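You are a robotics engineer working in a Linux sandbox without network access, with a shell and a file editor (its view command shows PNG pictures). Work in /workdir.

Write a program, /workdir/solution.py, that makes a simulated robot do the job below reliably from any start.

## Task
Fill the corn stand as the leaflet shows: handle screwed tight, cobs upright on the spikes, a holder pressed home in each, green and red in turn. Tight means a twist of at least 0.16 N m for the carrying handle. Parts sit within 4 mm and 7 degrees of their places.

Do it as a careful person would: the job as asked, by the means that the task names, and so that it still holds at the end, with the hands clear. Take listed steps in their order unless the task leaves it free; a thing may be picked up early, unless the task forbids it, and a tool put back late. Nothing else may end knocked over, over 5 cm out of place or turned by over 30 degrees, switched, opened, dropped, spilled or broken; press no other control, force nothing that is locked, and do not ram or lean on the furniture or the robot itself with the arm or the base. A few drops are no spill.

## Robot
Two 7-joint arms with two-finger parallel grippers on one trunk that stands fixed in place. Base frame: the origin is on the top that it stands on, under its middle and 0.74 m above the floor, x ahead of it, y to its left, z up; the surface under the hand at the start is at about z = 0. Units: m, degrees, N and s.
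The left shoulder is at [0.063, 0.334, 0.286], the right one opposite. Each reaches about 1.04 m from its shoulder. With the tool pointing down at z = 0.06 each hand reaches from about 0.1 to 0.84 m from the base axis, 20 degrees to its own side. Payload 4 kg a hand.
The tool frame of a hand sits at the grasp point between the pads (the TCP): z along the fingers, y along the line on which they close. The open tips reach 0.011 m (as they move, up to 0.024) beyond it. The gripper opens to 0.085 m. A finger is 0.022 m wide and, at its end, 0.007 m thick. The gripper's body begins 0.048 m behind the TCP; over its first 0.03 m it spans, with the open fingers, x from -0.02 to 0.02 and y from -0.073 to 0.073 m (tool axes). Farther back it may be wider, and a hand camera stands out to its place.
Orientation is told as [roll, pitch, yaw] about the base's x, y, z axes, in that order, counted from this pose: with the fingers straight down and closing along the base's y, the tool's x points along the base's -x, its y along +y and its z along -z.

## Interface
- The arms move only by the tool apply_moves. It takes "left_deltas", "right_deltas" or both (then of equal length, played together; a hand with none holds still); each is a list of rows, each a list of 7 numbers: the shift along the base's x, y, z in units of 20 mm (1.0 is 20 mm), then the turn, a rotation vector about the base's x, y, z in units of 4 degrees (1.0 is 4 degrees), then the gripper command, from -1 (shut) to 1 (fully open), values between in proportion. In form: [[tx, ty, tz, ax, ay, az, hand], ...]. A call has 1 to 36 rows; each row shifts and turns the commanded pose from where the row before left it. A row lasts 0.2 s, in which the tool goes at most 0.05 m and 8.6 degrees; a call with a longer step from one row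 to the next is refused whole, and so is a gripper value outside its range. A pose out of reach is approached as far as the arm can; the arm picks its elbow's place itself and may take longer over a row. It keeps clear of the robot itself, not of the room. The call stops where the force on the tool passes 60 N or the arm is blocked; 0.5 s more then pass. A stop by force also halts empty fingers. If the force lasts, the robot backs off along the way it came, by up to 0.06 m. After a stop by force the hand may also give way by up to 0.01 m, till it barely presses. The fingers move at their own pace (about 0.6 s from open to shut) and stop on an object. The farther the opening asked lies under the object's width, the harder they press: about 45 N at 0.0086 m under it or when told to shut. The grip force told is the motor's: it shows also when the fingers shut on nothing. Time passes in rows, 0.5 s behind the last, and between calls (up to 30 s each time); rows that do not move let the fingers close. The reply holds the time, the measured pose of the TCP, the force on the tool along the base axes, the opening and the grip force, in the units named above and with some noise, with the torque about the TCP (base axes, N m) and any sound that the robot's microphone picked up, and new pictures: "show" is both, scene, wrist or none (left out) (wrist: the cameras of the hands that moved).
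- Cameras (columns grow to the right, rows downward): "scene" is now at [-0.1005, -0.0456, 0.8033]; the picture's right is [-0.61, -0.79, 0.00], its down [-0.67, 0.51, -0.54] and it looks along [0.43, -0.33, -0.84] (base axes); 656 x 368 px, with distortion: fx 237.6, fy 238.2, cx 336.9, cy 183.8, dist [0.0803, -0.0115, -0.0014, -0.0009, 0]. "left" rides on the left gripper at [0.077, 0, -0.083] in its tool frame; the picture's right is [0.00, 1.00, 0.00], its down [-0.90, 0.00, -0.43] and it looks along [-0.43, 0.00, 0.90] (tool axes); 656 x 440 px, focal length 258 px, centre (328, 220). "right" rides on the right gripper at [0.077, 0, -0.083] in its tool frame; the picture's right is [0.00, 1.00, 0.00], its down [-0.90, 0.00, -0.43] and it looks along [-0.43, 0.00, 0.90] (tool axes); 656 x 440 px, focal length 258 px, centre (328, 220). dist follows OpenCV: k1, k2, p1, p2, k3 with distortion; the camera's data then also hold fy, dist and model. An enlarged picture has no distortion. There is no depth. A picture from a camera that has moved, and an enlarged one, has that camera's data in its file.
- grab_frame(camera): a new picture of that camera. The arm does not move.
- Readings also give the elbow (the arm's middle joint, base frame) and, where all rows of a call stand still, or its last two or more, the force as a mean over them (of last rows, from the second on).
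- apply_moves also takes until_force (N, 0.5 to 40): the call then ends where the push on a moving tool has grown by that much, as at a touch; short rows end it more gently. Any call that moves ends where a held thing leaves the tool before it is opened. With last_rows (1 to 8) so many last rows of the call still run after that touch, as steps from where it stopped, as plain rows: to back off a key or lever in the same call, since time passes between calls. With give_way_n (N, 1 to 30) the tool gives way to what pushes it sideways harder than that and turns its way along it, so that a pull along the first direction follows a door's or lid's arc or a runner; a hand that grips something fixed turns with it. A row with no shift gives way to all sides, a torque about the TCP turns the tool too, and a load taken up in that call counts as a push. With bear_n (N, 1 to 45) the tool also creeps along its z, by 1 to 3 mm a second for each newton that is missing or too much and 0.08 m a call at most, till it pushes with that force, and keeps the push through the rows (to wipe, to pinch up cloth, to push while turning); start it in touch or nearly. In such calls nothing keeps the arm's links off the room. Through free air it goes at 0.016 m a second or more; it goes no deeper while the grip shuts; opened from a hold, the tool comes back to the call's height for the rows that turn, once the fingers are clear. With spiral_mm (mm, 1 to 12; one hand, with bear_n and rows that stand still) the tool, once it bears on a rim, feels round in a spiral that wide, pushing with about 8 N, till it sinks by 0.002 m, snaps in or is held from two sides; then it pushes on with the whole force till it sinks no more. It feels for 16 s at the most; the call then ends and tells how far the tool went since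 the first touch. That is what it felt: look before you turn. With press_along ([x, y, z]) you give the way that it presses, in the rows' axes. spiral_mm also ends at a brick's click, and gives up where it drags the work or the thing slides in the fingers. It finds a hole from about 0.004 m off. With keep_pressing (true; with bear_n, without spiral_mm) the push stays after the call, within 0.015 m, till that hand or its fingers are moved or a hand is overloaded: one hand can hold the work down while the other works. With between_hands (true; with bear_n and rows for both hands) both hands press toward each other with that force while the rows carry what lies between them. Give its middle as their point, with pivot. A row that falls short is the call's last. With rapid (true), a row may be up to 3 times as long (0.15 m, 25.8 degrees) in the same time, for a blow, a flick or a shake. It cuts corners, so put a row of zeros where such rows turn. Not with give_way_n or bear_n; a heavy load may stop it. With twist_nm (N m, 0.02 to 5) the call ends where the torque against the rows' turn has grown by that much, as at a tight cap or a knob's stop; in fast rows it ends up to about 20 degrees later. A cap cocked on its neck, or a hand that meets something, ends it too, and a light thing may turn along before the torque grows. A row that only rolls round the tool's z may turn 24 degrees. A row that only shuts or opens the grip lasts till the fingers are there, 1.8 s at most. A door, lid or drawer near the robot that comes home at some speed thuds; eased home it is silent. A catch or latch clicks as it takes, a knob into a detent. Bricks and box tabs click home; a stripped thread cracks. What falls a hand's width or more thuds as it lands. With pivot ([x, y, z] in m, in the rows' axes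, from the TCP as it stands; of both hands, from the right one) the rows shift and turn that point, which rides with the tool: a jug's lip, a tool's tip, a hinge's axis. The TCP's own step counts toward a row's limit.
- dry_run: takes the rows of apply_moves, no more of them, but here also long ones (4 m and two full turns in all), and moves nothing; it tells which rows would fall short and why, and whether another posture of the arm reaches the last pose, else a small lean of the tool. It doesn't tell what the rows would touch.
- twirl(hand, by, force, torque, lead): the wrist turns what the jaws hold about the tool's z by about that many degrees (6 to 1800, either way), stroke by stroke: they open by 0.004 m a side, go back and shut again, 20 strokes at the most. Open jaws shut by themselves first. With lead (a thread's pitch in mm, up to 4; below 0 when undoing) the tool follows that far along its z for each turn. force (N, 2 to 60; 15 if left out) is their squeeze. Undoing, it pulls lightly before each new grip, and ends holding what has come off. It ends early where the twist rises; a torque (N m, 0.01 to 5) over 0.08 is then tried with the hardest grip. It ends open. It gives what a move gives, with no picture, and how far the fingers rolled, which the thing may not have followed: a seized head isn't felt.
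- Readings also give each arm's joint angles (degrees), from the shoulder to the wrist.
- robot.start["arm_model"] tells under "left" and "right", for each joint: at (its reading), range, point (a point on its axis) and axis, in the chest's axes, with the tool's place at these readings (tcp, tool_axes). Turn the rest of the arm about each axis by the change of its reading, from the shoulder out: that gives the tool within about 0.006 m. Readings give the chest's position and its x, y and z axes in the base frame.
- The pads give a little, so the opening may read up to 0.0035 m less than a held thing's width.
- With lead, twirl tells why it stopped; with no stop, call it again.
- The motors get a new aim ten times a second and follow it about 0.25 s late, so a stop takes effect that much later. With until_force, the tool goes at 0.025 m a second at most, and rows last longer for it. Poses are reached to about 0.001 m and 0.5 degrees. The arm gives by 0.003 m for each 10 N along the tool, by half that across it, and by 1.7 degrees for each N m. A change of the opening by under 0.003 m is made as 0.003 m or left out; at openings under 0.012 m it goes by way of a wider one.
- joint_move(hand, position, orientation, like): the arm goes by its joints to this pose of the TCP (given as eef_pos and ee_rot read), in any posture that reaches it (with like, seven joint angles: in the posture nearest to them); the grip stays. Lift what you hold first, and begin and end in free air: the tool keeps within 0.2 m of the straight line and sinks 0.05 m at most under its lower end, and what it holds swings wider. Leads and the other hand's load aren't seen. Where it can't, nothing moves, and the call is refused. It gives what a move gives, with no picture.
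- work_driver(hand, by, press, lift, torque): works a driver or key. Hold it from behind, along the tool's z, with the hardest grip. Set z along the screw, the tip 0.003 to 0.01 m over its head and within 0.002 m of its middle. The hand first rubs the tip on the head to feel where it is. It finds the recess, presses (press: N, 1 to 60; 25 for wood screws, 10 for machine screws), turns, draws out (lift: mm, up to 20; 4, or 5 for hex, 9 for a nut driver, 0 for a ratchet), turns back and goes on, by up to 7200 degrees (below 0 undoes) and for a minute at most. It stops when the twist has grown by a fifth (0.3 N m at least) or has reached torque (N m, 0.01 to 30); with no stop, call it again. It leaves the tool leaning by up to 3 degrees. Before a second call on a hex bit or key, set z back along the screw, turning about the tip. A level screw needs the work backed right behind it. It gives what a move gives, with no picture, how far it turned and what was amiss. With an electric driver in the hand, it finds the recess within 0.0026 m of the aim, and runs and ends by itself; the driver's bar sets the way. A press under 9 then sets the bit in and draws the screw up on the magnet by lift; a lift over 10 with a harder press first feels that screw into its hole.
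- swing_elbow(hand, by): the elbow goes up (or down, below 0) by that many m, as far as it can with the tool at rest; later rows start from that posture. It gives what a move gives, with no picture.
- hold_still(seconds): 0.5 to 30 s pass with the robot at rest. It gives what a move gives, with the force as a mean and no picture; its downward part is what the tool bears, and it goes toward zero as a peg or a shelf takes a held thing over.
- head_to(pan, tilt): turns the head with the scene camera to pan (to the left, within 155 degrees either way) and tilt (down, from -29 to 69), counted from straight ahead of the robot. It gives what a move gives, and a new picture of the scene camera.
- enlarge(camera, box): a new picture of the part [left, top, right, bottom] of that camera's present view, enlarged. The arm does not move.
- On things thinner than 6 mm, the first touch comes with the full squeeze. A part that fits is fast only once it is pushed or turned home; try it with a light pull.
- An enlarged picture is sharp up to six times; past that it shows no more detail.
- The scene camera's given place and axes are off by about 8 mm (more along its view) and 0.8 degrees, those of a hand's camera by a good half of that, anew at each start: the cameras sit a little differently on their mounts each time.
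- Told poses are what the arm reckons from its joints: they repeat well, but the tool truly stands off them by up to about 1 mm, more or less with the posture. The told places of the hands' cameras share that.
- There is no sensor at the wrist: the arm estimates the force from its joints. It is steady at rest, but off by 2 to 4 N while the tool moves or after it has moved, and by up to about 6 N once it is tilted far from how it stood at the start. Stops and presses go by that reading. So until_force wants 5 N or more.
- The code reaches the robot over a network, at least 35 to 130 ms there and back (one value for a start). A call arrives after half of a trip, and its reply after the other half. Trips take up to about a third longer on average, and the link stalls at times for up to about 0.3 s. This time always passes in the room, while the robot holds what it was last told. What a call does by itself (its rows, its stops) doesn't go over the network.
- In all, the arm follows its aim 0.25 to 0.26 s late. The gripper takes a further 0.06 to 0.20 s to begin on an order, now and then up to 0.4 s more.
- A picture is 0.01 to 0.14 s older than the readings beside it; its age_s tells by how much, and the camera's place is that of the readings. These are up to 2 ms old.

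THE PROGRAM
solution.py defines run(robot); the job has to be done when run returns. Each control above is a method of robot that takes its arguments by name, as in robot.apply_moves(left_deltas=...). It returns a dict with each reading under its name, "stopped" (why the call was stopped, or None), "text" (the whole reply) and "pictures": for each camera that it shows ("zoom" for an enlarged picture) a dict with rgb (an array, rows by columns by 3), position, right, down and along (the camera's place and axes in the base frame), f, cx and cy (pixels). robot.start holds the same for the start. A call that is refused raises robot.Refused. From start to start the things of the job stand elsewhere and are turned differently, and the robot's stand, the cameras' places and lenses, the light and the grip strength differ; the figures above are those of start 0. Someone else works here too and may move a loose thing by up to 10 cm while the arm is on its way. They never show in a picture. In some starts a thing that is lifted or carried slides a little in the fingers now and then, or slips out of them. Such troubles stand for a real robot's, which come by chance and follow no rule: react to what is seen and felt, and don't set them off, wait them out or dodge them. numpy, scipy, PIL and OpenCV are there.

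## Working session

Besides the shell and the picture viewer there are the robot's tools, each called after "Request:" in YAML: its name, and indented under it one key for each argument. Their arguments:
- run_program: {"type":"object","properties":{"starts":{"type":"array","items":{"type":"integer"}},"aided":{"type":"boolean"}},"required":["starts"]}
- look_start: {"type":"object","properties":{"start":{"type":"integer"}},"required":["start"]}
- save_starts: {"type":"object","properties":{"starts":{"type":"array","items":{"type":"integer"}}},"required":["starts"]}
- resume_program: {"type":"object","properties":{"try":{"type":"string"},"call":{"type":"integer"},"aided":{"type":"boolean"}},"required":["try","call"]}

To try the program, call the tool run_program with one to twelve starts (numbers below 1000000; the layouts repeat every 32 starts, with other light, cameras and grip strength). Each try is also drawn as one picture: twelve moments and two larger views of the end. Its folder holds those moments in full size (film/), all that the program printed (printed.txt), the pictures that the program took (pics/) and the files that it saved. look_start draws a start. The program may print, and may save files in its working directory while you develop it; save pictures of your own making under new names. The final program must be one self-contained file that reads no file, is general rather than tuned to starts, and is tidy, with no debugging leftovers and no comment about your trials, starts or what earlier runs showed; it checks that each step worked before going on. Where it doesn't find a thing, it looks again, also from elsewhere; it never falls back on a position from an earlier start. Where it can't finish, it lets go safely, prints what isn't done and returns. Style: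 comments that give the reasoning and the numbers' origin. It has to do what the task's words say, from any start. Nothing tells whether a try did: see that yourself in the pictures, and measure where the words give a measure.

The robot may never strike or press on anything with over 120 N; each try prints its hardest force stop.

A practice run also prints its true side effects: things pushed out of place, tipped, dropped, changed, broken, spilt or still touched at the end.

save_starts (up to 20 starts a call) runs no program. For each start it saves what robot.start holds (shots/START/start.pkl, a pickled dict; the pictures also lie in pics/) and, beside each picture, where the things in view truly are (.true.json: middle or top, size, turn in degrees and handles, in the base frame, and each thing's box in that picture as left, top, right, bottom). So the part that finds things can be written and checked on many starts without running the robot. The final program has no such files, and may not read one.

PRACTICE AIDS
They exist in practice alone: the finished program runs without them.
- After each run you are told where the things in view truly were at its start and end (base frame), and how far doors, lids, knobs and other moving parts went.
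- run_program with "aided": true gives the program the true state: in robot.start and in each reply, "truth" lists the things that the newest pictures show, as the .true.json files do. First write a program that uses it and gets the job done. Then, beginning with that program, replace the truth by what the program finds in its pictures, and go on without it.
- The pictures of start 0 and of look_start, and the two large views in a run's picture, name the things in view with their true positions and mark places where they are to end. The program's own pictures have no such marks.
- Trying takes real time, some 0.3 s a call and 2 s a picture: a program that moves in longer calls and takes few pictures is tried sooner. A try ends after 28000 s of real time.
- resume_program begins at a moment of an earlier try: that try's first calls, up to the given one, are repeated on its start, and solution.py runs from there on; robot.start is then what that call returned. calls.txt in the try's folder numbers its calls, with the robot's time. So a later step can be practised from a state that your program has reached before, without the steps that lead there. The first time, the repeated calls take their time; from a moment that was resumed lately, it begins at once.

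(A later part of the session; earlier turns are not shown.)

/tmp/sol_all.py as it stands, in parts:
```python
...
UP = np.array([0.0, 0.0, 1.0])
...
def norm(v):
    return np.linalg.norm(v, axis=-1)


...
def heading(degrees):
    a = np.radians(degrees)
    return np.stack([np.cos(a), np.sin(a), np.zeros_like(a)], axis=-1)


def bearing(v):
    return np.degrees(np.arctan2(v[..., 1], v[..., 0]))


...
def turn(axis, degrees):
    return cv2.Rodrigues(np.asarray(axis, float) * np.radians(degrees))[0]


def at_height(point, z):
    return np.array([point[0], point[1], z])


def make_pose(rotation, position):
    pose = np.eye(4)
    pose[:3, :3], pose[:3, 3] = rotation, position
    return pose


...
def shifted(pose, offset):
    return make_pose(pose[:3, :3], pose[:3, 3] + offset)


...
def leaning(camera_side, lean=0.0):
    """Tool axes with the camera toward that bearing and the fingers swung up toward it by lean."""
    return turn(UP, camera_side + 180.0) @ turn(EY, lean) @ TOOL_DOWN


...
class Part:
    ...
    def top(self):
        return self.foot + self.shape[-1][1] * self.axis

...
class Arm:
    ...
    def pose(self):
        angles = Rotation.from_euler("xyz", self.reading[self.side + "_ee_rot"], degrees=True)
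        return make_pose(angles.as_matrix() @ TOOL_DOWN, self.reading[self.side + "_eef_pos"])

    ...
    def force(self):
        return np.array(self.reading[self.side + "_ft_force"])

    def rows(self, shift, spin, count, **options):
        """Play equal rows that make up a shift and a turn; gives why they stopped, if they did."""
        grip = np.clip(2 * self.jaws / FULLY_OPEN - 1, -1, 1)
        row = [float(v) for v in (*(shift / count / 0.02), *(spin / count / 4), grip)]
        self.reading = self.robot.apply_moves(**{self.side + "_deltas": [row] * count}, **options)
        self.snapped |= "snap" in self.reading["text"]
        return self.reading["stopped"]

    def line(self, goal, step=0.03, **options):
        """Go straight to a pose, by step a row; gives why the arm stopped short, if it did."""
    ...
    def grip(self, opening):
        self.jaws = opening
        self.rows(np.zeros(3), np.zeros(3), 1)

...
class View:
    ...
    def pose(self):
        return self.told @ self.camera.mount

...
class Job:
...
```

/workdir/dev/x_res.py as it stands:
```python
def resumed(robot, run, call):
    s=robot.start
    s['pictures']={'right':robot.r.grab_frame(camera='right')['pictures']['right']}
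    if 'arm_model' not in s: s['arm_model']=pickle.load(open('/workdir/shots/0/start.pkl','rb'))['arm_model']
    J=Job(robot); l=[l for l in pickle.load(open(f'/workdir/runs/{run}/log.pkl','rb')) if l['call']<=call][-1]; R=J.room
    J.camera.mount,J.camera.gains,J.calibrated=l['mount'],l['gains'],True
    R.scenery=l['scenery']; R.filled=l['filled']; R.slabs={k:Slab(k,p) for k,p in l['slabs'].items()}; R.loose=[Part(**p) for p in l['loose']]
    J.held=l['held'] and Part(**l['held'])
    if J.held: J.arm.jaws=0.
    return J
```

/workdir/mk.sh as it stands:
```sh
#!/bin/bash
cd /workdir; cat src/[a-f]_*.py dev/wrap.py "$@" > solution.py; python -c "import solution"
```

View /tmp/a.png

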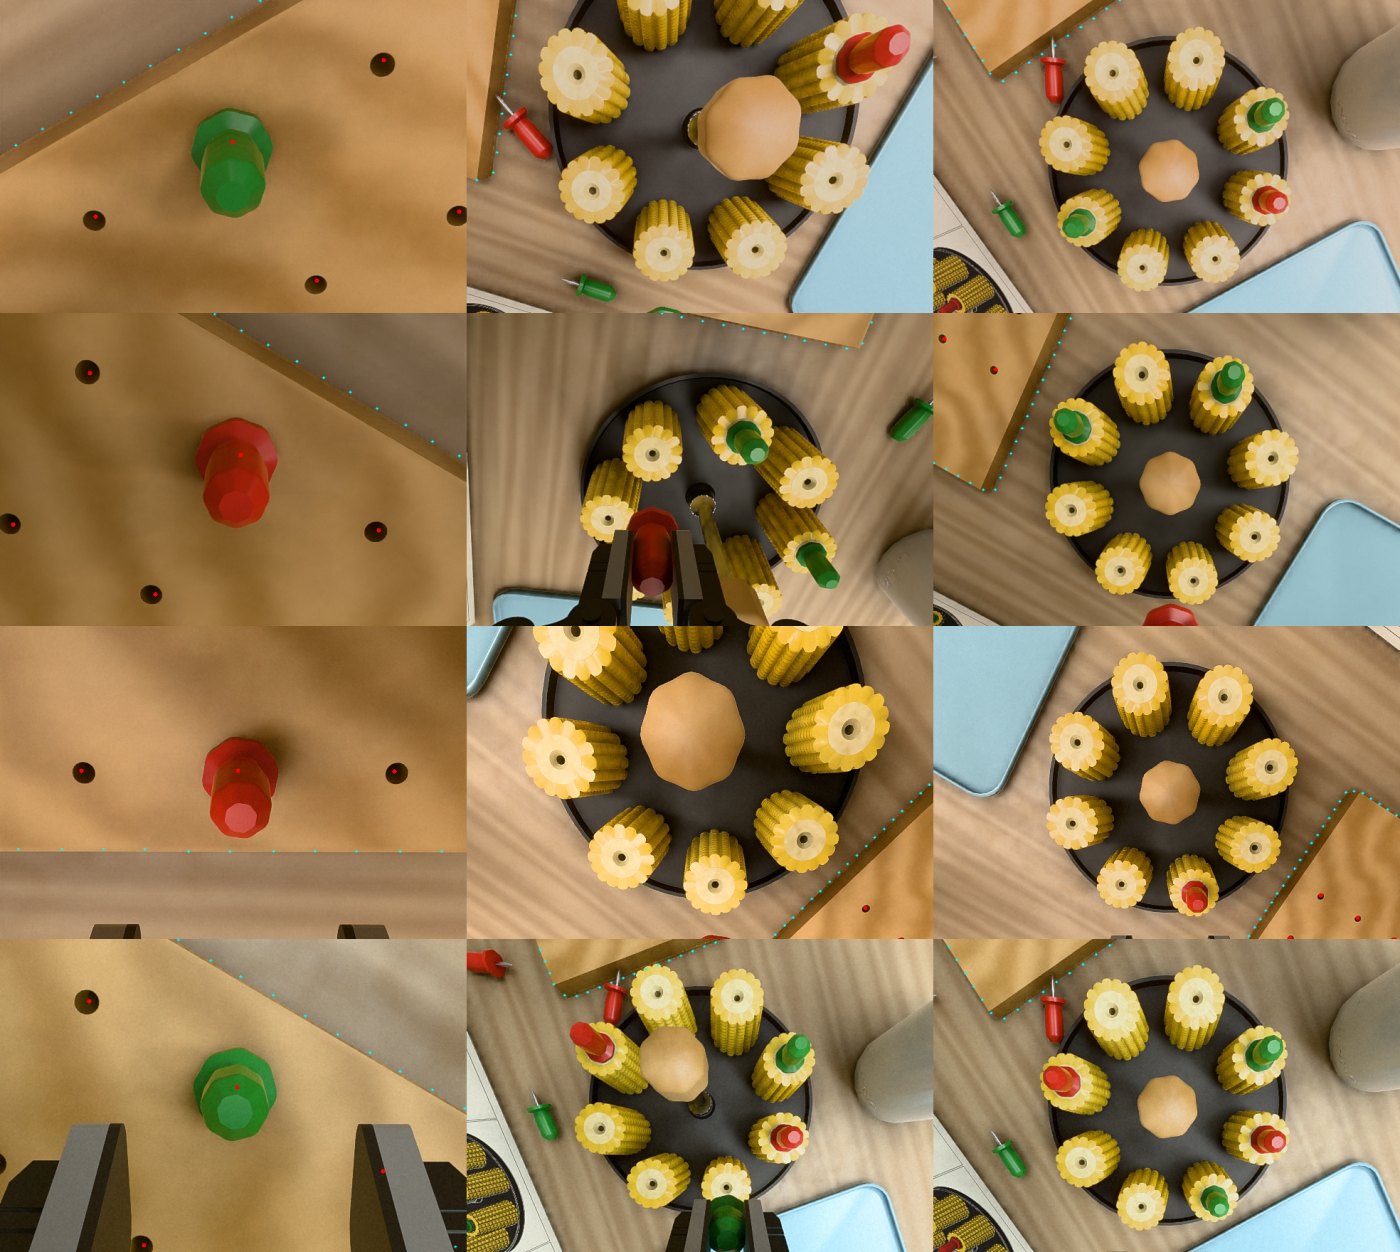

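```bash
cd /workdir && cat > dev/x_pull.py <<'E'
def _run(robot):
    J=resumed(robot,'020_start67',269); A=J.arm; top=A.aim.copy(); z3=np.zeros(3)
    def tr():
        r=robot.enlarge(camera='right',box=[128,60,528,400]); t=[t for t in r['truth'] if 'green' in t['name']]
        t=min(t,key=lambda t:norm(np.array(t['centre'])-A.pose[:3,3])); return t['centre'],t['tilt'],t['yaw']
    def st(): return (A.pose[:3,3]*1000).round(1),(A.force-F0).round(1),round(A.opening*1000,1),A.reading['right_gripper_force']
    A.jaws=.0316
    for yaw,op in ((10,.014),(0,.014),(10,0.),(90,0.)):
        g=make_pose(turn(UP,yaw)@top[:3,:3],[.298,-.7377,.0605])
        A.line(g,.005); F0=A.force; A.grip(op); print('grip',yaw,op,*st(),*tr()); A.rows(z3,z3,5); print('  later',*st(),*tr())
        A.line(shifted(g,.005*UP),.002); print('  up5',*st(),*tr()); A.line(g,.002); A.grip(.0316); t=tr(); print('  open',*t)
        if norm(np.array(t[0])-[.297,-.739,.033])>.004: break
E
./mk.sh dev/x_res.py dev/x_pull.py
```

```text
(no output)
```

Request:
resume_program:
  try: "020_start67"
  call: 269
  aided: true

```text
start 67: the program ran to its end; ended at 653 s after 11 calls; force stops 0; side effects: none; picture: runs/026_start67/film.png
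truly, at the start (base frame, m): corn stand middle [0.31, -0.57, 0.02], turned -90.0 degrees; corn cob middle [0.238, -0.237, 0.038], turned -90.0 degrees; corn cob middle [0.238, -0.305, 0.038], turned -50.0 degrees; corn cob middle [0.238, -0.373, 0.038], turned -10.0 degrees; corn cob middle [0.32, -0.237, 0.038], turned 30.0 degrees; corn cob middle [0.32, -0.373, 0.038], turned 70.0 degrees; corn cob middle [0.402, -0.237, 0.038], turned 110.0 degrees; corn cob middle [0.402, -0.305, 0.038], turned 150.0 degrees; corn cob middle [0.402, -0.373, 0.038], turned -170.0 degrees; carrying handle middle [0.37, -0.81, 0.101], turned 90.0 degrees; green corn holder middle [0.146, -0.626, 0.01], turned -60.0 degrees; green corn holder middle [0.222, -0.948, 0.01], turned -62.0 degrees; green corn holder middle [0.079, -0.79, 0.01], turned -143.0 degrees; green corn holder middle [0.297, -0.739, 0.033], turned 130.0 degrees; red corn holder middle [0.465, -0.597, 0.01], turned -34.0 degrees; red corn holder middle [0.082, -0.704, 0.01], turned -172.0 degrees
truly, at the end (base frame, m): corn stand middle [0.311, -0.57, 0.02], turned -90.0 degrees; corn cob middle [0.366, -0.515, 0.042], turned -125.0 degrees; corn cob middle [0.367, -0.625, 0.042], turned -170.0 degrees; corn cob middle [0.389, -0.57, 0.042], turned -25.0 degrees; corn cob middle [0.256, -0.626, 0.042], turned 60.0 degrees; corn cob middle [0.312, -0.648, 0.042], turned 80.0 degrees; corn cob middle [0.233, -0.571, 0.042], turned 106.0 degrees; corn cob middle [0.254, -0.516, 0.042], turned 105.0 degrees; corn cob middle [0.311, -0.493, 0.042], turned 151.0 degrees; carrying handle middle [0.311, -0.57, 0.093], turned 152.0 degrees; green corn holder middle [0.146, -0.626, 0.01], turned -60.0 degrees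; green corn holder middle [0.222, -0.948, 0.01], turned -62.0 degrees; green corn holder middle [0.079, -0.79, 0.01], turned -143.0 degrees; green corn holder middle [0.301, -0.729, 0.033], turned 135.0 degrees; red corn holder middle [0.255, -0.515, 0.085], turned -158.0 degrees; red corn holder middle [0.082, -0.704, 0.01], turned -172.0 degrees
grip 10 0.014 [ 297.3 -737.4   59.5] [0.5 0.2 0.2] 15.2 18.3 [0.297, -0.738, 0.033] 2 133.0
  later [ 297.9 -737.5   60.3] [-0.1 -0.8 -0.3] 15.2 4.8 [0.3, -0.732, 0.033] 0 134.0
  up5 [ 297.5 -736.9   65.3] [-0.9  2.2  2.5] 15.2 4.3 [0.301, -0.73, 0.033] 1 134.0
  open [0.301, -0.729, 0.033] 0 135.0
t 653 cpu 0 pics 4
```

```bash
cd /workdir && cat > dev/x_pull.py <<'E'
def _run(robot):
    J=Job(robot); A=J.arm; z3=np.zeros(3)
    t=[t for t in robot.start['truth'] if 'holder' in t['name'] and t['tilt']<20][0]; c=np.array(t['centre'])
    def tr():
        r=robot.enlarge(camera='right',box=[128,60,528,400]); t=[t for t in r['truth'] if 'holder' in t['name']]
        t=min(t,key=lambda t:norm(np.array(t['centre'])-A.pose[:3,3])); return ((t['centre']-c)*1000).round(),t['tilt'],t['yaw']
    def st(): return ((A.pose[:3,3]-g[:3,3])*1000).round(1),(A.force-F0).round(1),round(A.opening*1000,1),A.reading['right_gripper_force']
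    A.jaws=.0316
    g=make_pose(leaning(-150),at_height(c,.0605)); A.line(shifted(g,.2*UP)); A.line(g,.01); F0=A.force; print(tr())
    A.grip(0.); print('grip',*st(),*tr()); A.rows(z3,z3,5); print('  later',*st(),*tr())
    for h in (5,25): A.line(shifted(g,h/1000*UP),.005); print('  up',*st(),*tr())
E
./mk.sh dev/x_res.py dev/x_pull.py
```

```text
(no output)
```

Request:
run_program:
  starts: [3,4,65,67]
  aided: true

```text
start 3: the program ran to its end; ended at 12 s after 11 calls; force stops 0; side effects: corn holder6 is still touched; picture: runs/027_start3/film.png
truly, at the start (base frame, m): corn stand middle [0.31, -0.57, 0.02], turned -90.0 degrees; corn cob middle [0.238, -0.237, 0.038], turned -90.0 degrees; corn cob middle [0.238, -0.305, 0.038], turned -50.0 degrees; corn cob middle [0.238, -0.373, 0.038], turned -10.0 degrees; corn cob middle [0.32, -0.237, 0.038], turned 30.0 degrees; corn cob middle [0.32, -0.373, 0.038], turned 70.0 degrees; corn cob middle [0.402, -0.237, 0.038], turned 110.0 degrees; corn cob middle [0.402, -0.305, 0.038], turned 150.0 degrees; corn cob middle [0.402, -0.373, 0.038], turned -170.0 degrees; carrying handle middle [0.37, -0.81, 0.101], turned 90.0 degrees; green corn holder middle [0.146, -0.626, 0.01], turned -60.0 degrees; green corn holder middle [0.222, -0.948, 0.01], turned -62.0 degrees; green corn holder middle [0.079, -0.79, 0.01], turned -143.0 degrees; green corn holder middle [0.297, -0.739, 0.033], turned 130.0 degrees; red corn holder middle [0.465, -0.597, 0.01], turned -34.0 degrees; red corn holder middle [0.082, -0.704, 0.01], turned -172.0 degrees
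truly, at the end (base frame, m): corn stand middle [0.31, -0.57, 0.02], turned -90.0 degrees; corn cob middle [0.238, -0.237, 0.038], turned -90.0 degrees; corn cob middle [0.238, -0.305, 0.038], turned -50.0 degrees; corn cob middle [0.238, -0.373, 0.038], turned -10.0 degrees; corn cob middle [0.32, -0.237, 0.038], turned 30.0 degrees; corn cob middle [0.32, -0.373, 0.038], turned 70.0 degrees; corn cob middle [0.402, -0.237, 0.038], turned 110.0 degrees; corn cob middle [0.402, -0.305, 0.038], turned 150.0 degrees; corn cob middle [0.402, -0.373, 0.038], turned -170.0 degrees; carrying handle middle [0.421, -0.743, 0.104], turned 120.0 degrees; green corn holder middle [0.146, -0.626, 0.01], turned -60.0 degrees; green corn holder middle [0.222, -0.948, 0.01], turned -62.0 degrees; green corn holder middle [0.079, -0.79, 0.01], turned -143.0 degrees; green corn holder middle [0.293, -0.742, 0.065], turned 164.0 degrees; red corn holder middle [0.465, -0.597, 0.01], turned -34.0 degrees; red corn holder middle [0.082, -0.704, 0.01], turned -172.0 degrees
(array([0., 0., 0.]), 0, 130.0)
grip [-1.8 -0.4 -1.1] [-0.9 -2.3 -1.3] 15.3 35.7 [-1.  1.  4.] 2 137.0
  later [-1.3 -1.2 -1.2] [ 0.  -2.2 -5. ] 15.3 36.2 [-3. -1.  6.] 1 150.0
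  up [-1.4 -0.7  4. ] [-2.6 -0.2 -3.6] 15.3 35.8 [-4. -2. 12.] 1 150.0
  up [-1.1 -1.2 23. ] [ 0.5 -1.3 -5.3] 14.8 35.9 [-4. -3. 31.] 9 164.0
t 12 cpu 0 pics 5

start 4: the program ran to its end; ended at 12 s after 11 calls; force stops 0; side effects: corn holder1 is still touched; picture: runs/027_start4/film.png
truly, at the start (base frame, m): corn stand middle [0.308, -0.366, 0.02], turned -90.0 degrees; corn cob middle [0.277, -0.06, 0.038], turned -88.0 degrees; corn cob middle [0.28, -0.128, 0.038], turned -48.0 degrees; corn cob middle [0.283, -0.196, 0.038], turned -8.0 degrees; corn cob middle [0.359, -0.057, 0.038], turned 32.0 degrees; corn cob middle [0.365, -0.192, 0.038], turned 72.0 degrees; corn cob middle [0.441, -0.053, 0.038], turned 112.0 degrees; corn cob middle [0.444, -0.121, 0.038], turned 152.0 degrees; corn cob middle [0.447, -0.189, 0.038], turned -168.0 degrees; carrying handle middle [0.37, -0.61, 0.101], turned 90.0 degrees; green corn holder middle [0.467, -0.532, 0.01], turned -89.0 degrees; green corn holder middle [0.475, -0.393, 0.01], turned 179.0 degrees; green corn holder middle [0.376, -0.773, 0.01], turned -126.0 degrees; red corn holder middle [0.305, -0.542, 0.033], turned 90.0 degrees; red corn holder middle [0.239, -0.811, 0.01], turned -110.0 degrees; red corn holder middle [0.09, -0.717, 0.01], turned 148.0 degrees
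truly, at the end (base frame, m): corn stand middle [0.308, -0.366, 0.02], turned -90.0 degrees; corn cob middle [0.277, -0.06, 0.038], turned -88.0 degrees; corn cob middle [0.28, -0.128, 0.038], turned -48.0 degrees; corn cob middle [0.283, -0.196, 0.038], turned -8.0 degrees; corn cob middle [0.359, -0.057, 0.038], turned 32.0 degrees; corn cob middle [0.365, -0.192, 0.038], turned 72.0 degrees; corn cob middle [0.441, -0.053, 0.038], turned 112.0 degrees; corn cob middle [0.444, -0.121, 0.038], turned 152.0 degrees; corn cob middle [0.447, -0.189, 0.038], turned -168.0 degrees; carrying handle middle [0.37, -0.61, 0.101], turned 90.0 degrees; green corn holder middle [0.467, -0.532, 0.01], turned -89.0 degrees; green corn holder middle [0.475, -0.393, 0.01], turned 179.0 degrees; green corn holder middle [0.178, -0.549, 0.01], turned 164.0 degrees; red corn holder middle [0.305, -0.542, 0.058], turned 90.0 degrees; red corn holder middle [0.239, -0.811, 0.01], turned -110.0 degrees; red corn holder middle [0.09, -0.717, 0.01], turned 148.0 degrees
(array([0., 0., 0.]), 0, 90.0)
grip [-0.3  0.2 -0.5] [-0.2  0.1 -0.2] 15.2 38.6 [0. 0. 0.] 0 90.0
  later [-0.2  0.2 -0.5] [-0.2  0.  -0.2] 15.2 38.9 [0. 0. 0.] 0 90.0
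  up [-0.1  0.   4.5] [-0.5 -0.5 -1. ] 15.2 39.0 [0. 0. 5.] 0 90.0
  up [ 0.2 -0.7 25.1] [-0.1 -0.1 -1.2] 15.2 38.5 [ 0. -1. 25.] 0 90.0
t 12 cpu 0 pics 5

start 65: the program ran to its end; ended at 12 s after 11 calls; force stops 0; side effects: corn holder1 is still touched; picture: runs/027_start65/film.png
truly, at the start (base frame, m): corn stand middle [0.31, -0.57, 0.02], turned -90.0 degrees; corn cob middle [0.278, -0.255, 0.038], turned -92.0 degrees; corn cob middle [0.276, -0.323, 0.038], turned -52.0 degrees; corn cob middle [0.274, -0.391, 0.038], turned -12.0 degrees; corn cob middle [0.36, -0.258, 0.038], turned 28.0 degrees; corn cob middle [0.356, -0.394, 0.038], turned 68.0 degrees; corn cob middle [0.442, -0.26, 0.038], turned 108.0 degrees; corn cob middle [0.44, -0.328, 0.038], turned 148.0 degrees; corn cob middle [0.438, -0.396, 0.038], turned -172.0 degrees; carrying handle middle [0.37, -0.81, 0.101], turned 90.0 degrees; green corn holder middle [0.473, -0.525, 0.01], turned 3.0 degrees; green corn holder middle [0.118, -0.941, 0.01], turned -118.0 degrees; green corn holder middle [0.141, -0.812, 0.01], turned -114.0 degrees; green corn holder middle [0.453, -0.775, 0.01], turned -45.0 degrees; red corn holder middle [0.255, -0.832, 0.033], turned -144.0 degrees; red corn holder middle [0.31, -0.939, 0.01], turned 57.0 degrees
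truly, at the end (base frame, m): corn stand middle [0.31, -0.57, 0.02], turned -90.0 degrees; corn cob middle [0.278, -0.255, 0.038], turned -92.0 degrees; corn cob middle [0.276, -0.323, 0.038], turned -52.0 degrees; corn cob middle [0.274, -0.391, 0.038], turned -12.0 degrees; corn cob middle [0.36, -0.258, 0.038], turned 28.0 degrees; corn cob middle [0.356, -0.394, 0.038], turned 68.0 degrees; corn cob middle [0.442, -0.26, 0.038], turned 108.0 degrees; corn cob middle [0.44, -0.328, 0.038], turned 148.0 degrees; corn cob middle [0.438, -0.396, 0.038], turned -172.0 degrees; green corn holder middle [0.473, -0.525, 0.01], turned 3.0 degrees; green corn holder middle [0.118, -0.941, 0.01], turned -118.0 degrees; green corn holder middle [0.141, -0.812, 0.01], turned -114.0 degrees; green corn holder middle [0.453, -0.775, 0.01], turned -45.0 degrees; red corn holder middle [0.255, -0.833, 0.057], turned -144.0 degrees; red corn holder middle [0.31, -0.939, 0.01], turned 57.0 degrees; red corn holder middle [0.165, -0.733, 0.01], turned -102.0 degrees
(array([0., 0., 0.]), 0, -144.0)
grip [-0.1 -0.1  0.7] [ 0.3 -0.6 -0.1] 15.3 36.3 [0. 0. 0.] 1 -144.0
  later [-0.1  0.   0.7] [ 0.7 -0.6  0.1] 15.3 37.2 [0. 0. 0.] 1 -144.0
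  up [ 0.2 -1.3  5.5] [ 0.4  0.  -1.3] 15.3 36.7 [ 0. -1.  4.] 1 -144.0
  up [-0.1 -0.6 25.4] [ 1.2 -0.1 -2. ] 15.3 36.6 [ 0. -1. 24.] 1 -144.0
t 12 cpu 0 pics 5

start 67: the program ran to its end; ended at 13 s after 11 calls; force stops 0; side effects: none; picture: runs/027_start67/film.png
truly, at the start (base frame, m): corn stand middle [0.31, -0.57, 0.02], turned -90.0 degrees; corn cob middle [0.238, -0.237, 0.038], turned -90.0 degrees; corn cob middle [0.238, -0.305, 0.038], turned -50.0 degrees; corn cob middle [0.238, -0.373, 0.038], turned -10.0 degrees; corn cob middle [0.32, -0.237, 0.038], turned 30.0 degrees; corn cob middle [0.32, -0.373, 0.038], turned 70.0 degrees; corn cob middle [0.402, -0.237, 0.038], turned 110.0 degrees; corn cob middle [0.402, -0.305, 0.038], turned 150.0 degrees; corn cob middle [0.402, -0.373, 0.038], turned -170.0 degrees; carrying handle middle [0.37, -0.81, 0.101], turned 90.0 degrees; green corn holder middle [0.146, -0.626, 0.01], turned -60.0 degrees; green corn holder middle [0.222, -0.948, 0.01], turned -62.0 degrees; green corn holder middle [0.079, -0.79, 0.01], turned -143.0 degrees; green corn holder middle [0.297, -0.739, 0.033], turned 130.0 degrees; red corn holder middle [0.465, -0.597, 0.01], turned -34.0 degrees; red corn holder middle [0.082, -0.704, 0.01], turned -172.0 degrees
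truly, at the end (base frame, m): corn stand middle [0.31, -0.57, 0.02], turned -90.0 degrees; corn cob middle [0.238, -0.237, 0.038], turned -90.0 degrees; corn cob middle [0.238, -0.305, 0.038], turned -50.0 degrees; corn cob middle [0.238, -0.373, 0.038], turned -10.0 degrees; corn cob middle [0.32, -0.237, 0.038], turned 30.0 degrees; corn cob middle [0.32, -0.373, 0.038], turned 70.0 degrees; corn cob middle [0.402, -0.237, 0.038], turned 110.0 degrees; corn cob middle [0.402, -0.305, 0.038], turned 150.0 degrees; corn cob middle [0.402, -0.373, 0.038], turned -170.0 degrees; carrying handle middle [0.432, -0.739, 0.105], turned 119.0 degrees; green corn holder middle [0.146, -0.626, 0.01], turned -60.0 degrees; green corn holder middle [0.222, -0.948, 0.01], turned -62.0 degrees; green corn holder middle [0.079, -0.79, 0.01], turned -143.0 degrees; green corn holder middle [0.306, -0.734, 0.064], turned 163.0 degrees; red corn holder middle [0.465, -0.597, 0.01], turned -34.0 degrees; red corn holder middle [0.082, -0.704, 0.01], turned -172.0 degrees
(array([0., 0., 0.]), 0, 130.0)
grip [-1.   0.3 -3.1] [ 0.6 -2.4  0. ] 15.2 41.1 [-2.  0.  3.] 1 141.0
  later [-1.   0.1 -2. ] [ 0.   3.3 -1.5] 15.2 40.7 [1. 1. 6.] 1 153.0
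  up [-1.3  0.3  3.1] [-2.2  1.8 -3.9] 14.8 40.7 [ 2.  1. 11.] 5 164.0
  up [-0.6 -0.4 23.8] [-1.6 -1.9 -3.3] 14.0 40.1 [ 8.  5. 31.] 15 163.0
t 12 cpu 0 pics 5
```

```bash
cd /workdir && cat > dev/x_pull.py <<'E'
def _run(robot):
    J=Job(robot); A=J.arm; z3=np.zeros(3)
    t=[t for t in robot.start['truth'] if 'holder' in t['name'] and t['tilt']<20][0]; c=np.array(t['centre'])
    def tr():
        r=robot.enlarge(camera='right',box=[128,60,528,400]); t=[t for t in r['truth'] if 'holder' in t['name']]
        t=min(t,key=lambda t:norm(np.array(t['centre'])-A.pose[:3,3])); return ((t['centre']-c)*1000).round(),t['tilt'],t['yaw']
    def play(rows,**k):
        A.reading=robot.apply_moves(right_deltas=[[*(np.array(s)/20.),*(np.array(w)/4.),g] for s,w,g in rows],**k)
        if A.reading['stopped']: print('   ',A.reading['stopped'][:80])
        A.aim=A.pose
    A.jaws=.04; O=-.05
    g=make_pose(leaning(-150),at_height(c,.0585)); A.line(shifted(g,.2*UP)); x,y,_=g[:3,:3].T; t=tr()
    def wig(ax,a,n): return [(z3,ax*a*s,-1) for s in (1,-1,-1,1)*n]
    def shake(ax,a,n): return [(ax*a*s,z3,-1) for s in (1,-1,-1,1)*n]
    S=[(z3,z3,-1)]*3; up=[(UP*3,z3,-1)]; E=[(-UP*3,z3,-1)]+[(z3,z3,O)]*3
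    for name,rows,k in (('twist',S+up+wig(UP,24,2)+E,{}),('rock x',S+up+wig(x,8,2)+E,{}),('shake',S+up+shake(y,15,2)+E,{}),('hang',S+up+S*3+E,{}),('twist',S+up+wig(UP,24,2)+E,{})):
        A.line(shifted(g,at_height(t[0]/1000,0)),.01); play(rows,**k); t=tr(); print(name,*t)
        if t[1]>30: break
    A.line(shifted(g,.2*UP)); robot.grab_frame(camera='right')
E
./mk.sh dev/x_res.py dev/x_pull.py
```

```text
(no output)
```

Request:
run_program:
  starts: [3]
  aided: true

```text
start 3: the program ran to its end; ended at 36 s after 19 calls; force stops 0; side effects: none; picture: runs/028_start3/film.png
truly, at the start (base frame, m): corn stand middle [0.31, -0.57, 0.02], turned -90.0 degrees; corn cob middle [0.238, -0.237, 0.038], turned -90.0 degrees; corn cob middle [0.238, -0.305, 0.038], turned -50.0 degrees; corn cob middle [0.238, -0.373, 0.038], turned -10.0 degrees; corn cob middle [0.32, -0.237, 0.038], turned 30.0 degrees; corn cob middle [0.32, -0.373, 0.038], turned 70.0 degrees; corn cob middle [0.402, -0.237, 0.038], turned 110.0 degrees; corn cob middle [0.402, -0.305, 0.038], turned 150.0 degrees; corn cob middle [0.402, -0.373, 0.038], turned -170.0 degrees; carrying handle middle [0.37, -0.81, 0.101], turned 90.0 degrees; green corn holder middle [0.146, -0.626, 0.01], turned -60.0 degrees; green corn holder middle [0.222, -0.948, 0.01], turned -62.0 degrees; green corn holder middle [0.079, -0.79, 0.01], turned -143.0 degrees; green corn holder middle [0.297, -0.739, 0.033], turned 130.0 degrees; red corn holder middle [0.465, -0.597, 0.01], turned -34.0 degrees; red corn holder middle [0.082, -0.704, 0.01], turned -172.0 degrees
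truly, at the end (base frame, m): corn stand middle [0.31, -0.569, 0.02], turned -90.0 degrees; corn cob middle [0.238, -0.237, 0.038], turned -90.0 degrees; corn cob middle [0.238, -0.305, 0.038], turned -50.0 degrees; corn cob middle [0.238, -0.373, 0.038], turned -10.0 degrees; corn cob middle [0.32, -0.237, 0.038], turned 30.0 degrees; corn cob middle [0.32, -0.373, 0.038], turned 70.0 degrees; corn cob middle [0.402, -0.237, 0.038], turned 110.0 degrees; corn cob middle [0.402, -0.305, 0.038], turned 150.0 degrees; corn cob middle [0.402, -0.373, 0.038], turned -170.0 degrees; carrying handle middle [0.399, -0.796, 0.101], turned 98.0 degrees; green corn holder middle [0.146, -0.626, 0.01], turned -60.0 degrees; green corn holder middle [0.222, -0.948, 0.01], turned -62.0 degrees; green corn holder middle [0.079, -0.79, 0.01], turned -143.0 degrees; green corn holder middle [0.297, -0.74, 0.042], turned 124.0 degrees; red corn holder middle [0.465, -0.597, 0.01], turned -34.0 degrees; red corn holder middle [0.082, -0.704, 0.01], turned -172.0 degrees
twist [-3. -2.  1.] 3 129.0
rock x [-7. -4.  2.] 2 157.0
shake [-3. -2.  5.] 3 164.0
hang [1. 0. 7.] 3 165.0
twist [ 0. -1.  9.] 0 124.0
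t 36 cpu 0 pics 7
```

```bash
cd /workdir && rm -rf /tmp/var_*; cat > dev/x_pull.py <<'E'
import os
def variant():
    for k in range(99):
        try: os.mkdir(f'/tmp/var_{k}'); return k
        except FileExistsError: pass
def _run(robot):
    J=Job(robot); A=J.arm; z3=np.zeros(3); k=variant(); print('variant',k,os.getcwd())
    t=[t for t in robot.start['truth'] if 'holder' in t['name'] and t['tilt']<20][0]; c=np.array(t['centre'])
    def tr():
        r=robot.enlarge(camera='right',box=[128,60,528,400]); t=[t for t in r['truth'] if 'holder' in t['name']]
        t=min(t,key=lambda t:norm(np.array(t['centre'])-A.pose[:3,3])); return ((t['centre']-c)*1000).round(),t['tilt'],t['yaw'],A.force.round(),np.round(A.reading['right_torque'],2),A.opening
    A.jaws=.04
    side,to=((-90,-90),(0,-90),(-90,180))[k%3]
    g=make_pose(leaning(side),at_height(c,.0585)); A.line(shifted(g,.2*UP)); A.line(g,.01); A.jaws=0.
    ax=np.cross(UP,heading(to)); piv=at_height(c,.024)+.0108*heading(to)
    rows=[[0,0,0,0,0,0,-1]]*5+[[0,0,0,*(ax*5/4),-1]]*10
    A.reading=robot.apply_moves(right_deltas=rows,bear_n=20,press_along=[0,0,-1],pivot=(piv-g[:3,3]).tolist()); A.aim=A.pose
    print(A.reading['stopped'],*tr())
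    A.line(shifted(A.aim,.02*UP),.002); print(*tr()); A.line(shifted(A.aim,.06*UP),.01); print(*tr())
E
./mk.sh dev/x_res.py dev/x_pull.py
```

```text
(no output)
```

Request:
run_program:
  starts: [3,35,67]
  aided: true

```text
start 3: the program ran to its end; ended at 18 s after 8 calls; force stops 0; side effects: none; picture: runs/029_start3/film.png
truly, at the start (base frame, m): corn stand middle [0.31, -0.57, 0.02], turned -90.0 degrees; corn cob middle [0.238, -0.237, 0.038], turned -90.0 degrees; corn cob middle [0.238, -0.305, 0.038], turned -50.0 degrees; corn cob middle [0.238, -0.373, 0.038], turned -10.0 degrees; corn cob middle [0.32, -0.237, 0.038], turned 30.0 degrees; corn cob middle [0.32, -0.373, 0.038], turned 70.0 degrees; corn cob middle [0.402, -0.237, 0.038], turned 110.0 degrees; corn cob middle [0.402, -0.305, 0.038], turned 150.0 degrees; corn cob middle [0.402, -0.373, 0.038], turned -170.0 degrees; carrying handle middle [0.37, -0.81, 0.101], turned 90.0 degrees; green corn holder middle [0.146, -0.626, 0.01], turned -60.0 degrees; green corn holder middle [0.222, -0.948, 0.01], turned -62.0 degrees; green corn holder middle [0.079, -0.79, 0.01], turned -143.0 degrees; green corn holder middle [0.297, -0.739, 0.033], turned 130.0 degrees; red corn holder middle [0.465, -0.597, 0.01], turned -34.0 degrees; red corn holder middle [0.082, -0.704, 0.01], turned -172.0 degrees
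truly, at the end (base frame, m): corn stand middle [0.31, -0.57, 0.02], turned -90.0 degrees; corn cob middle [0.238, -0.237, 0.038], turned -90.0 degrees; corn cob middle [0.238, -0.305, 0.038], turned -50.0 degrees; corn cob middle [0.238, -0.373, 0.038], turned -10.0 degrees; corn cob middle [0.32, -0.237, 0.038], turned 30.0 degrees; corn cob middle [0.32, -0.373, 0.038], turned 70.0 degrees; corn cob middle [0.402, -0.237, 0.038], turned 110.0 degrees; corn cob middle [0.402, -0.305, 0.038], turned 150.0 degrees; corn cob middle [0.402, -0.373, 0.038], turned -170.0 degrees; carrying handle middle [0.386, -0.898, 0.03], turned -84.0 degrees; green corn holder middle [0.146, -0.626, 0.01], turned -60.0 degrees; green corn holder middle [0.079, -0.79, 0.01], turned -143.0 degrees; green corn holder middle [0.294, -0.739, 0.033], turned 134.0 degrees; red corn holder middle [0.465, -0.597, 0.01], turned -34.0 degrees; red corn holder middle [0.082, -0.704, 0.01], turned -172.0 degrees; red corn holder middle [0.512, -0.879, 0.01], turned -103.0 degrees
variant 1 /workdir/runs/029_start3
None [  2. -16.   0.] 3 135.0 [ 0.  6. 36.] [ 0.09 -0.27 -0.52] 0.022
[-3.  0.  0.] 0 134.0 [-1.  2.  1.] [ 0.03 -0.19 -0.42] 0.0
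[-3.  0.  0.] 0 134.0 [-1.  2. -0.] [ 0.2  -0.26 -0.33] 0.0
t 18 cpu 0 pics 3

start 35: the program ran to its end; ended at 17 s after 8 calls; force stops 0; side effects: corn holder6 is still touched; picture: runs/029_start35/film.png
truly, at the start (base frame, m): corn stand middle [0.31, -0.57, 0.02], turned -90.0 degrees; corn cob middle [0.238, -0.237, 0.038], turned -90.0 degrees; corn cob middle [0.238, -0.305, 0.038], turned -50.0 degrees; corn cob middle [0.238, -0.373, 0.038], turned -10.0 degrees; corn cob middle [0.32, -0.237, 0.038], turned 30.0 degrees; corn cob middle [0.32, -0.373, 0.038], turned 70.0 degrees; corn cob middle [0.402, -0.237, 0.038], turned 110.0 degrees; corn cob middle [0.402, -0.305, 0.038], turned 150.0 degrees; corn cob middle [0.402, -0.373, 0.038], turned -170.0 degrees; carrying handle middle [0.37, -0.81, 0.101], turned 90.0 degrees; green corn holder middle [0.146, -0.626, 0.01], turned -60.0 degrees; green corn holder middle [0.222, -0.948, 0.01], turned -62.0 degrees; green corn holder middle [0.079, -0.79, 0.01], turned -143.0 degrees; green corn holder middle [0.297, -0.739, 0.033], turned 130.0 degrees; red corn holder middle [0.465, -0.597, 0.01], turned -34.0 degrees; red corn holder middle [0.082, -0.704, 0.01], turned -172.0 degrees
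truly, at the end (base frame, m): corn stand middle [0.31, -0.57, 0.02], turned -90.0 degrees; corn cob middle [0.238, -0.237, 0.038], turned -90.0 degrees; corn cob middle [0.238, -0.305, 0.038], turned -50.0 degrees; corn cob middle [0.238, -0.373, 0.038], turned -10.0 degrees; corn cob middle [0.32, -0.237, 0.038], turned 30.0 degrees; corn cob middle [0.32, -0.373, 0.038], turned 70.0 degrees; corn cob middle [0.402, -0.237, 0.038], turned 110.0 degrees; corn cob middle [0.402, -0.305, 0.038], turned 150.0 degrees; corn cob middle [0.402, -0.373, 0.038], turned -170.0 degrees; carrying handle middle [0.381, -0.829, 0.113], turned 82.0 degrees; green corn holder middle [0.146, -0.626, 0.01], turned -60.0 degrees; green corn holder middle [0.079, -0.79, 0.01], turned -143.0 degrees; green corn holder middle [0.296, -0.744, 0.059], turned 137.0 degrees; red corn holder middle [0.465, -0.597, 0.01], turned -34.0 degrees; red corn holder middle [0.082, -0.704, 0.01], turned -172.0 degrees; red corn holder middle [0.512, -0.88, 0.01], turned -103.0 degrees
variant 0 /workdir/runs/029_start35
None [ 1. -9.  0.] 0 134.0 [ 1. -1. 17.] [-0.36  0.68  0.14] 0.0148
[ 0. -7. 10.] 4 138.0 [ 3.  3. -0.] [0.34 0.54 0.72] 0.0148
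[-1. -5. 26.] 10 137.0 [ 4.  4. -8.] [-0.23  0.52  0.69] 0.0144
t 17 cpu 0 pics 3

start 67: the program ran to its end; ended at 17 s after 8 calls; force stops 0; side effects: corn holder6 is still touched; picture: runs/029_start67/film.png
truly, at the start (base frame, m): corn stand middle [0.31, -0.57, 0.02], turned -90.0 degrees; corn cob middle [0.238, -0.237, 0.038], turned -90.0 degrees; corn cob middle [0.238, -0.305, 0.038], turned -50.0 degrees; corn cob middle [0.238, -0.373, 0.038], turned -10.0 degrees; corn cob middle [0.32, -0.237, 0.038], turned 30.0 degrees; corn cob middle [0.32, -0.373, 0.038], turned 70.0 degrees; corn cob middle [0.402, -0.237, 0.038], turned 110.0 degrees; corn cob middle [0.402, -0.305, 0.038], turned 150.0 degrees; corn cob middle [0.402, -0.373, 0.038], turned -170.0 degrees; carrying handle middle [0.37, -0.81, 0.101], turned 90.0 degrees; green corn holder middle [0.146, -0.626, 0.01], turned -60.0 degrees; green corn holder middle [0.222, -0.948, 0.01], turned -62.0 degrees; green corn holder middle [0.079, -0.79, 0.01], turned -143.0 degrees; green corn holder middle [0.297, -0.739, 0.033], turned 130.0 degrees; red corn holder middle [0.465, -0.597, 0.01], turned -34.0 degrees; red corn holder middle [0.082, -0.704, 0.01], turned -172.0 degrees
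truly, at the end (base frame, m): corn stand middle [0.31, -0.57, 0.02], turned -90.0 degrees; corn cob middle [0.238, -0.237, 0.038], turned -90.0 degrees; corn cob middle [0.238, -0.305, 0.038], turned -50.0 degrees; corn cob middle [0.238, -0.373, 0.038], turned -10.0 degrees; corn cob middle [0.32, -0.237, 0.038], turned 30.0 degrees; corn cob middle [0.32, -0.373, 0.038], turned 70.0 degrees; corn cob middle [0.402, -0.237, 0.038], turned 110.0 degrees; corn cob middle [0.402, -0.305, 0.038], turned 150.0 degrees; corn cob middle [0.402, -0.373, 0.038], turned -170.0 degrees; carrying handle middle [0.351, -0.841, 0.135], turned 82.0 degrees; green corn holder middle [0.146, -0.626, 0.01], turned -60.0 degrees; green corn holder middle [0.079, -0.79, 0.01], turned -143.0 degrees; green corn holder middle [0.29, -0.735, 0.1], turned 115.0 degrees; red corn holder middle [0.465, -0.597, 0.01], turned -34.0 degrees; red corn holder middle [0.082, -0.704, 0.01], turned -172.0 degrees; red corn holder middle [0.512, -0.879, 0.01], turned -103.0 degrees
variant 2 /workdir/runs/029_start67
None [-11.  -1.   3.] 26 132.0 [ 5. -6. 25.] [0.33 0.06 0.18] 0.022
[-11.   0.   7.] 40 124.0 [ 1.  1. -3.] [0.23 0.58 0.1 ] 0.0168
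[-7.  4. 67.] 47 115.0 [ 2.  0. -5.] [ 0.05  0.38 -0.01] 0.0156
t 17 cpu 0 pics 3
```

```bash
cd /workdir && rm -rf /tmp/var_*; cat > dev/x_pull.py <<'E'
import os
def _run(robot):
    J=Job(robot); A=J.arm; z3=np.zeros(3); k=int(os.getcwd().split('start')[-1])//32
    t=[t for t in robot.start['truth'] if 'holder' in t['name'] and t['tilt']<20][0]; c=np.array(t['centre'])
    def tr():
        r=robot.grab_frame(camera='right'); t=[t for t in r['truth'] if 'holder' in t['name']]; h=[t for t in r['truth'] if 'handle' in t['name']]
        t=min(t,key=lambda t:norm(np.array(t['centre'])-A.pose[:3,3])); hc=np.array(h[0]['centre']) if h else np.array([.37,-.81,0])
        return ((t['centre']-c)*1000).round(),t['tilt'],t['yaw']-130,round(bearing(hc-t['centre'])-bearing(np.array([.37,-.81,0])-c)),hc
    def play(rows,**k):
        A.reading=robot.apply_moves(right_deltas=[[*(np.array(s)/20.),*(np.array(w)/4.),g] for s,w,g in rows],**k)
        if A.reading['stopped']: print('   ',A.reading['stopped'][:80]); A.grip(.04)
        A.aim=A.pose
    A.jaws=.04; O=-.05
    g=make_pose(leaning(-120),at_height(c,.0585)); A.line(shifted(g,.2*UP)); t=tr()
    S=[(z3,z3,-1)]
    for i in range(14):
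        A.line(make_pose(leaning(-120-60*(i%2)*(k==1)),g[:3,3]+t[0]/1000),.01)
        b=[(UP-at_height(t[0],0)/4,-UP*t[3]/4,-1)]*4
        W=[(z3,UP*12*s,-1) for s in (1,-1,-1,1)*2] if k==2 else S*8
        play(S*2+b+W+[(-UP*2,z3,-1)]+[(z3,z3,O)]*2); t=tr(); print(*t)
        if t[1]>30: break
    A.line(shifted(g,.2*UP)); robot.grab_frame(camera='right')
E
./mk.sh dev/x_res.py dev/x_pull.py
```

```text
(no output)
```

Request:
run_program:
  starts: [3,35,67]
  aided: true

```text
start 3: the program ran to its end; ended at 43 s after 22 calls; force stops 0; side effects: none; picture: runs/030_start3/film.png
truly, at the start (base frame, m): corn stand middle [0.31, -0.57, 0.02], turned -90.0 degrees; corn cob middle [0.238, -0.237, 0.038], turned -90.0 degrees; corn cob middle [0.238, -0.305, 0.038], turned -50.0 degrees; corn cob middle [0.238, -0.373, 0.038], turned -10.0 degrees; corn cob middle [0.32, -0.237, 0.038], turned 30.0 degrees; corn cob middle [0.32, -0.373, 0.038], turned 70.0 degrees; corn cob middle [0.402, -0.237, 0.038], turned 110.0 degrees; corn cob middle [0.402, -0.305, 0.038], turned 150.0 degrees; corn cob middle [0.402, -0.373, 0.038], turned -170.0 degrees; carrying handle middle [0.37, -0.81, 0.101], turned 90.0 degrees; green corn holder middle [0.146, -0.626, 0.01], turned -60.0 degrees; green corn holder middle [0.222, -0.948, 0.01], turned -62.0 degrees; green corn holder middle [0.079, -0.79, 0.01], turned -143.0 degrees; green corn holder middle [0.297, -0.739, 0.033], turned 130.0 degrees; red corn holder middle [0.465, -0.597, 0.01], turned -34.0 degrees; red corn holder middle [0.082, -0.704, 0.01], turned -172.0 degrees
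truly, at the end (base frame, m): corn stand middle [0.31, -0.569, 0.02], turned -90.0 degrees; corn cob middle [0.238, -0.237, 0.038], turned -90.0 degrees; corn cob middle [0.238, -0.305, 0.038], turned -50.0 degrees; corn cob middle [0.238, -0.373, 0.038], turned -10.0 degrees; corn cob middle [0.32, -0.237, 0.038], turned 30.0 degrees; corn cob middle [0.32, -0.373, 0.038], turned 70.0 degrees; corn cob middle [0.402, -0.237, 0.038], turned 110.0 degrees; corn cob middle [0.402, -0.305, 0.038], turned 150.0 degrees; corn cob middle [0.402, -0.373, 0.038], turned -170.0 degrees; carrying handle middle [0.382, -0.776, 0.101], turned 105.0 degrees; green corn holder middle [0.146, -0.626, 0.01], turned -60.0 degrees; green corn holder middle [0.222, -0.948, 0.01], turned -62.0 degrees; green corn holder middle [0.079, -0.79, 0.01], turned -143.0 degrees; green corn holder middle [0.293, -0.754, 0.034], turned 139.0 degrees; red corn holder middle [0.465, -0.597, 0.01], turned -34.0 degrees; red corn holder middle [0.082, -0.704, 0.01], turned -172.0 degrees
[-4. -8.  1.] 3 36.0 30 [ 0.398 -0.773  0.101]
[-1.  0.  2.] 2 34.0 32 [ 0.385 -0.758  0.101]
[2. 1. 5.] 3 35.0 -1 [ 0.37 -0.81  0.  ]
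[-1.  0.  8.] 2 34.0 31 [ 0.386 -0.76   0.101]
[ 1.  1. 10.] 5 17.0 24 [ 0.384 -0.769  0.101]
[ -4. -15.   1.] 97 9.0 30 [ 0.382 -0.776  0.101]
t 43 cpu 0 pics 8

start 35: the program ran to its end; ended at 16 s after 7 calls; force stops 0; side effects: none; picture: runs/030_start35/film.png
truly, at the start (base frame, m): corn stand middle [0.31, -0.57, 0.02], turned -90.0 degrees; corn cob middle [0.238, -0.237, 0.038], turned -90.0 degrees; corn cob middle [0.238, -0.305, 0.038], turned -50.0 degrees; corn cob middle [0.238, -0.373, 0.038], turned -10.0 degrees; corn cob middle [0.32, -0.237, 0.038], turned 30.0 degrees; corn cob middle [0.32, -0.373, 0.038], turned 70.0 degrees; corn cob middle [0.402, -0.237, 0.038], turned 110.0 degrees; corn cob middle [0.402, -0.305, 0.038], turned 150.0 degrees; corn cob middle [0.402, -0.373, 0.038], turned -170.0 degrees; carrying handle middle [0.37, -0.81, 0.101], turned 90.0 degrees; green corn holder middle [0.146, -0.626, 0.01], turned -60.0 degrees; green corn holder middle [0.222, -0.948, 0.01], turned -62.0 degrees; green corn holder middle [0.079, -0.79, 0.01], turned -143.0 degrees; green corn holder middle [0.297, -0.739, 0.033], turned 130.0 degrees; red corn holder middle [0.465, -0.597, 0.01], turned -34.0 degrees; red corn holder middle [0.082, -0.704, 0.01], turned -172.0 degrees
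truly, at the end (base frame, m): corn stand middle [0.31, -0.57, 0.02], turned -90.0 degrees; corn cob middle [0.238, -0.237, 0.038], turned -90.0 degrees; corn cob middle [0.238, -0.305, 0.038], turned -50.0 degrees; corn cob middle [0.238, -0.373, 0.038], turned -10.0 degrees; corn cob middle [0.32, -0.237, 0.038], turned 30.0 degrees; corn cob middle [0.32, -0.373, 0.038], turned 70.0 degrees; corn cob middle [0.402, -0.237, 0.038], turned 110.0 degrees; corn cob middle [0.402, -0.305, 0.038], turned 150.0 degrees; corn cob middle [0.402, -0.373, 0.038], turned -170.0 degrees; carrying handle middle [0.395, -0.761, 0.101], turned 120.0 degrees; green corn holder middle [0.146, -0.626, 0.01], turned -60.0 degrees; green corn holder middle [0.222, -0.948, 0.01], turned -62.0 degrees; green corn holder middle [0.079, -0.79, 0.01], turned -143.0 degrees; green corn holder middle [0.294, -0.747, 0.034], turned 166.0 degrees; red corn holder middle [0.465, -0.597, 0.01], turned -34.0 degrees; red corn holder middle [0.082, -0.704, 0.01], turned -172.0 degrees
[-4. -8.  1.] 3 36.0 36 [ 0.395 -0.761  0.101]
Traceback (most recent call last):
  File "solution.py", line 1778, in g
    else: r = f(*a, **kw)
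              ~^^^^^^^^^^
Refused: row 3 steps farther than a row can; nothing moved
t 16 cpu 0 pics 2

start 67: the program ran to its end; ended at 43 s after 22 calls; force stops 0; side effects: none; picture: runs/030_start67/film.png
truly, at the start (base frame, m): corn stand middle [0.31, -0.57, 0.02], turned -90.0 degrees; corn cob middle [0.238, -0.237, 0.038], turned -90.0 degrees; corn cob middle [0.238, -0.305, 0.038], turned -50.0 degrees; corn cob middle [0.238, -0.373, 0.038], turned -10.0 degrees; corn cob middle [0.32, -0.237, 0.038], turned 30.0 degrees; corn cob middle [0.32, -0.373, 0.038], turned 70.0 degrees; corn cob middle [0.402, -0.237, 0.038], turned 110.0 degrees; corn cob middle [0.402, -0.305, 0.038], turned 150.0 degrees; corn cob middle [0.402, -0.373, 0.038], turned -170.0 degrees; carrying handle middle [0.37, -0.81, 0.101], turned 90.0 degrees; green corn holder middle [0.146, -0.626, 0.01], turned -60.0 degrees; green corn holder middle [0.222, -0.948, 0.01], turned -62.0 degrees; green corn holder middle [0.079, -0.79, 0.01], turned -143.0 degrees; green corn holder middle [0.297, -0.739, 0.033], turned 130.0 degrees; red corn holder middle [0.465, -0.597, 0.01], turned -34.0 degrees; red corn holder middle [0.082, -0.704, 0.01], turned -172.0 degrees
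truly, at the end (base frame, m): corn stand middle [0.31, -0.569, 0.02], turned -90.0 degrees; corn cob middle [0.238, -0.237, 0.038], turned -90.0 degrees; corn cob middle [0.238, -0.305, 0.038], turned -50.0 degrees; corn cob middle [0.238, -0.373, 0.038], turned -10.0 degrees; corn cob middle [0.32, -0.237, 0.038], turned 30.0 degrees; corn cob middle [0.32, -0.373, 0.038], turned 70.0 degrees; corn cob middle [0.402, -0.237, 0.038], turned 110.0 degrees; corn cob middle [0.402, -0.305, 0.038], turned 150.0 degrees; corn cob middle [0.402, -0.373, 0.038], turned -170.0 degrees; carrying handle middle [0.383, -0.774, 0.101], turned 82.0 degrees; green corn holder middle [0.146, -0.626, 0.01], turned -60.0 degrees; green corn holder middle [0.222, -0.948, 0.01], turned -62.0 degrees; green corn holder middle [0.079, -0.79, 0.01], turned -143.0 degrees; green corn holder middle [0.197, -0.811, 0.01], turned 116.0 degrees; red corn holder middle [0.465, -0.597, 0.01], turned -34.0 degrees; red corn holder middle [0.082, -0.704, 0.01], turned -172.0 degrees
[-5. -8.  0.] 3 36.0 31 [ 0.381 -0.768  0.101]
[-3. -1.  2.] 1 4.0 11 [ 0.38  -0.796  0.101]
[-6. -7.  4.] 2 -5.0 -2 [ 0.368 -0.825  0.101]
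[-2. -3.  8.] 1 25.0 26 [ 0.391 -0.773  0.101]
[-3. -1. 11.] 4 15.0 21 [ 0.378 -0.776  0.101]
[-101.  -72.  -23.] 97 -14.0 55 [ 0.383 -0.774  0.101]
t 43 cpu 0 pics 8
```

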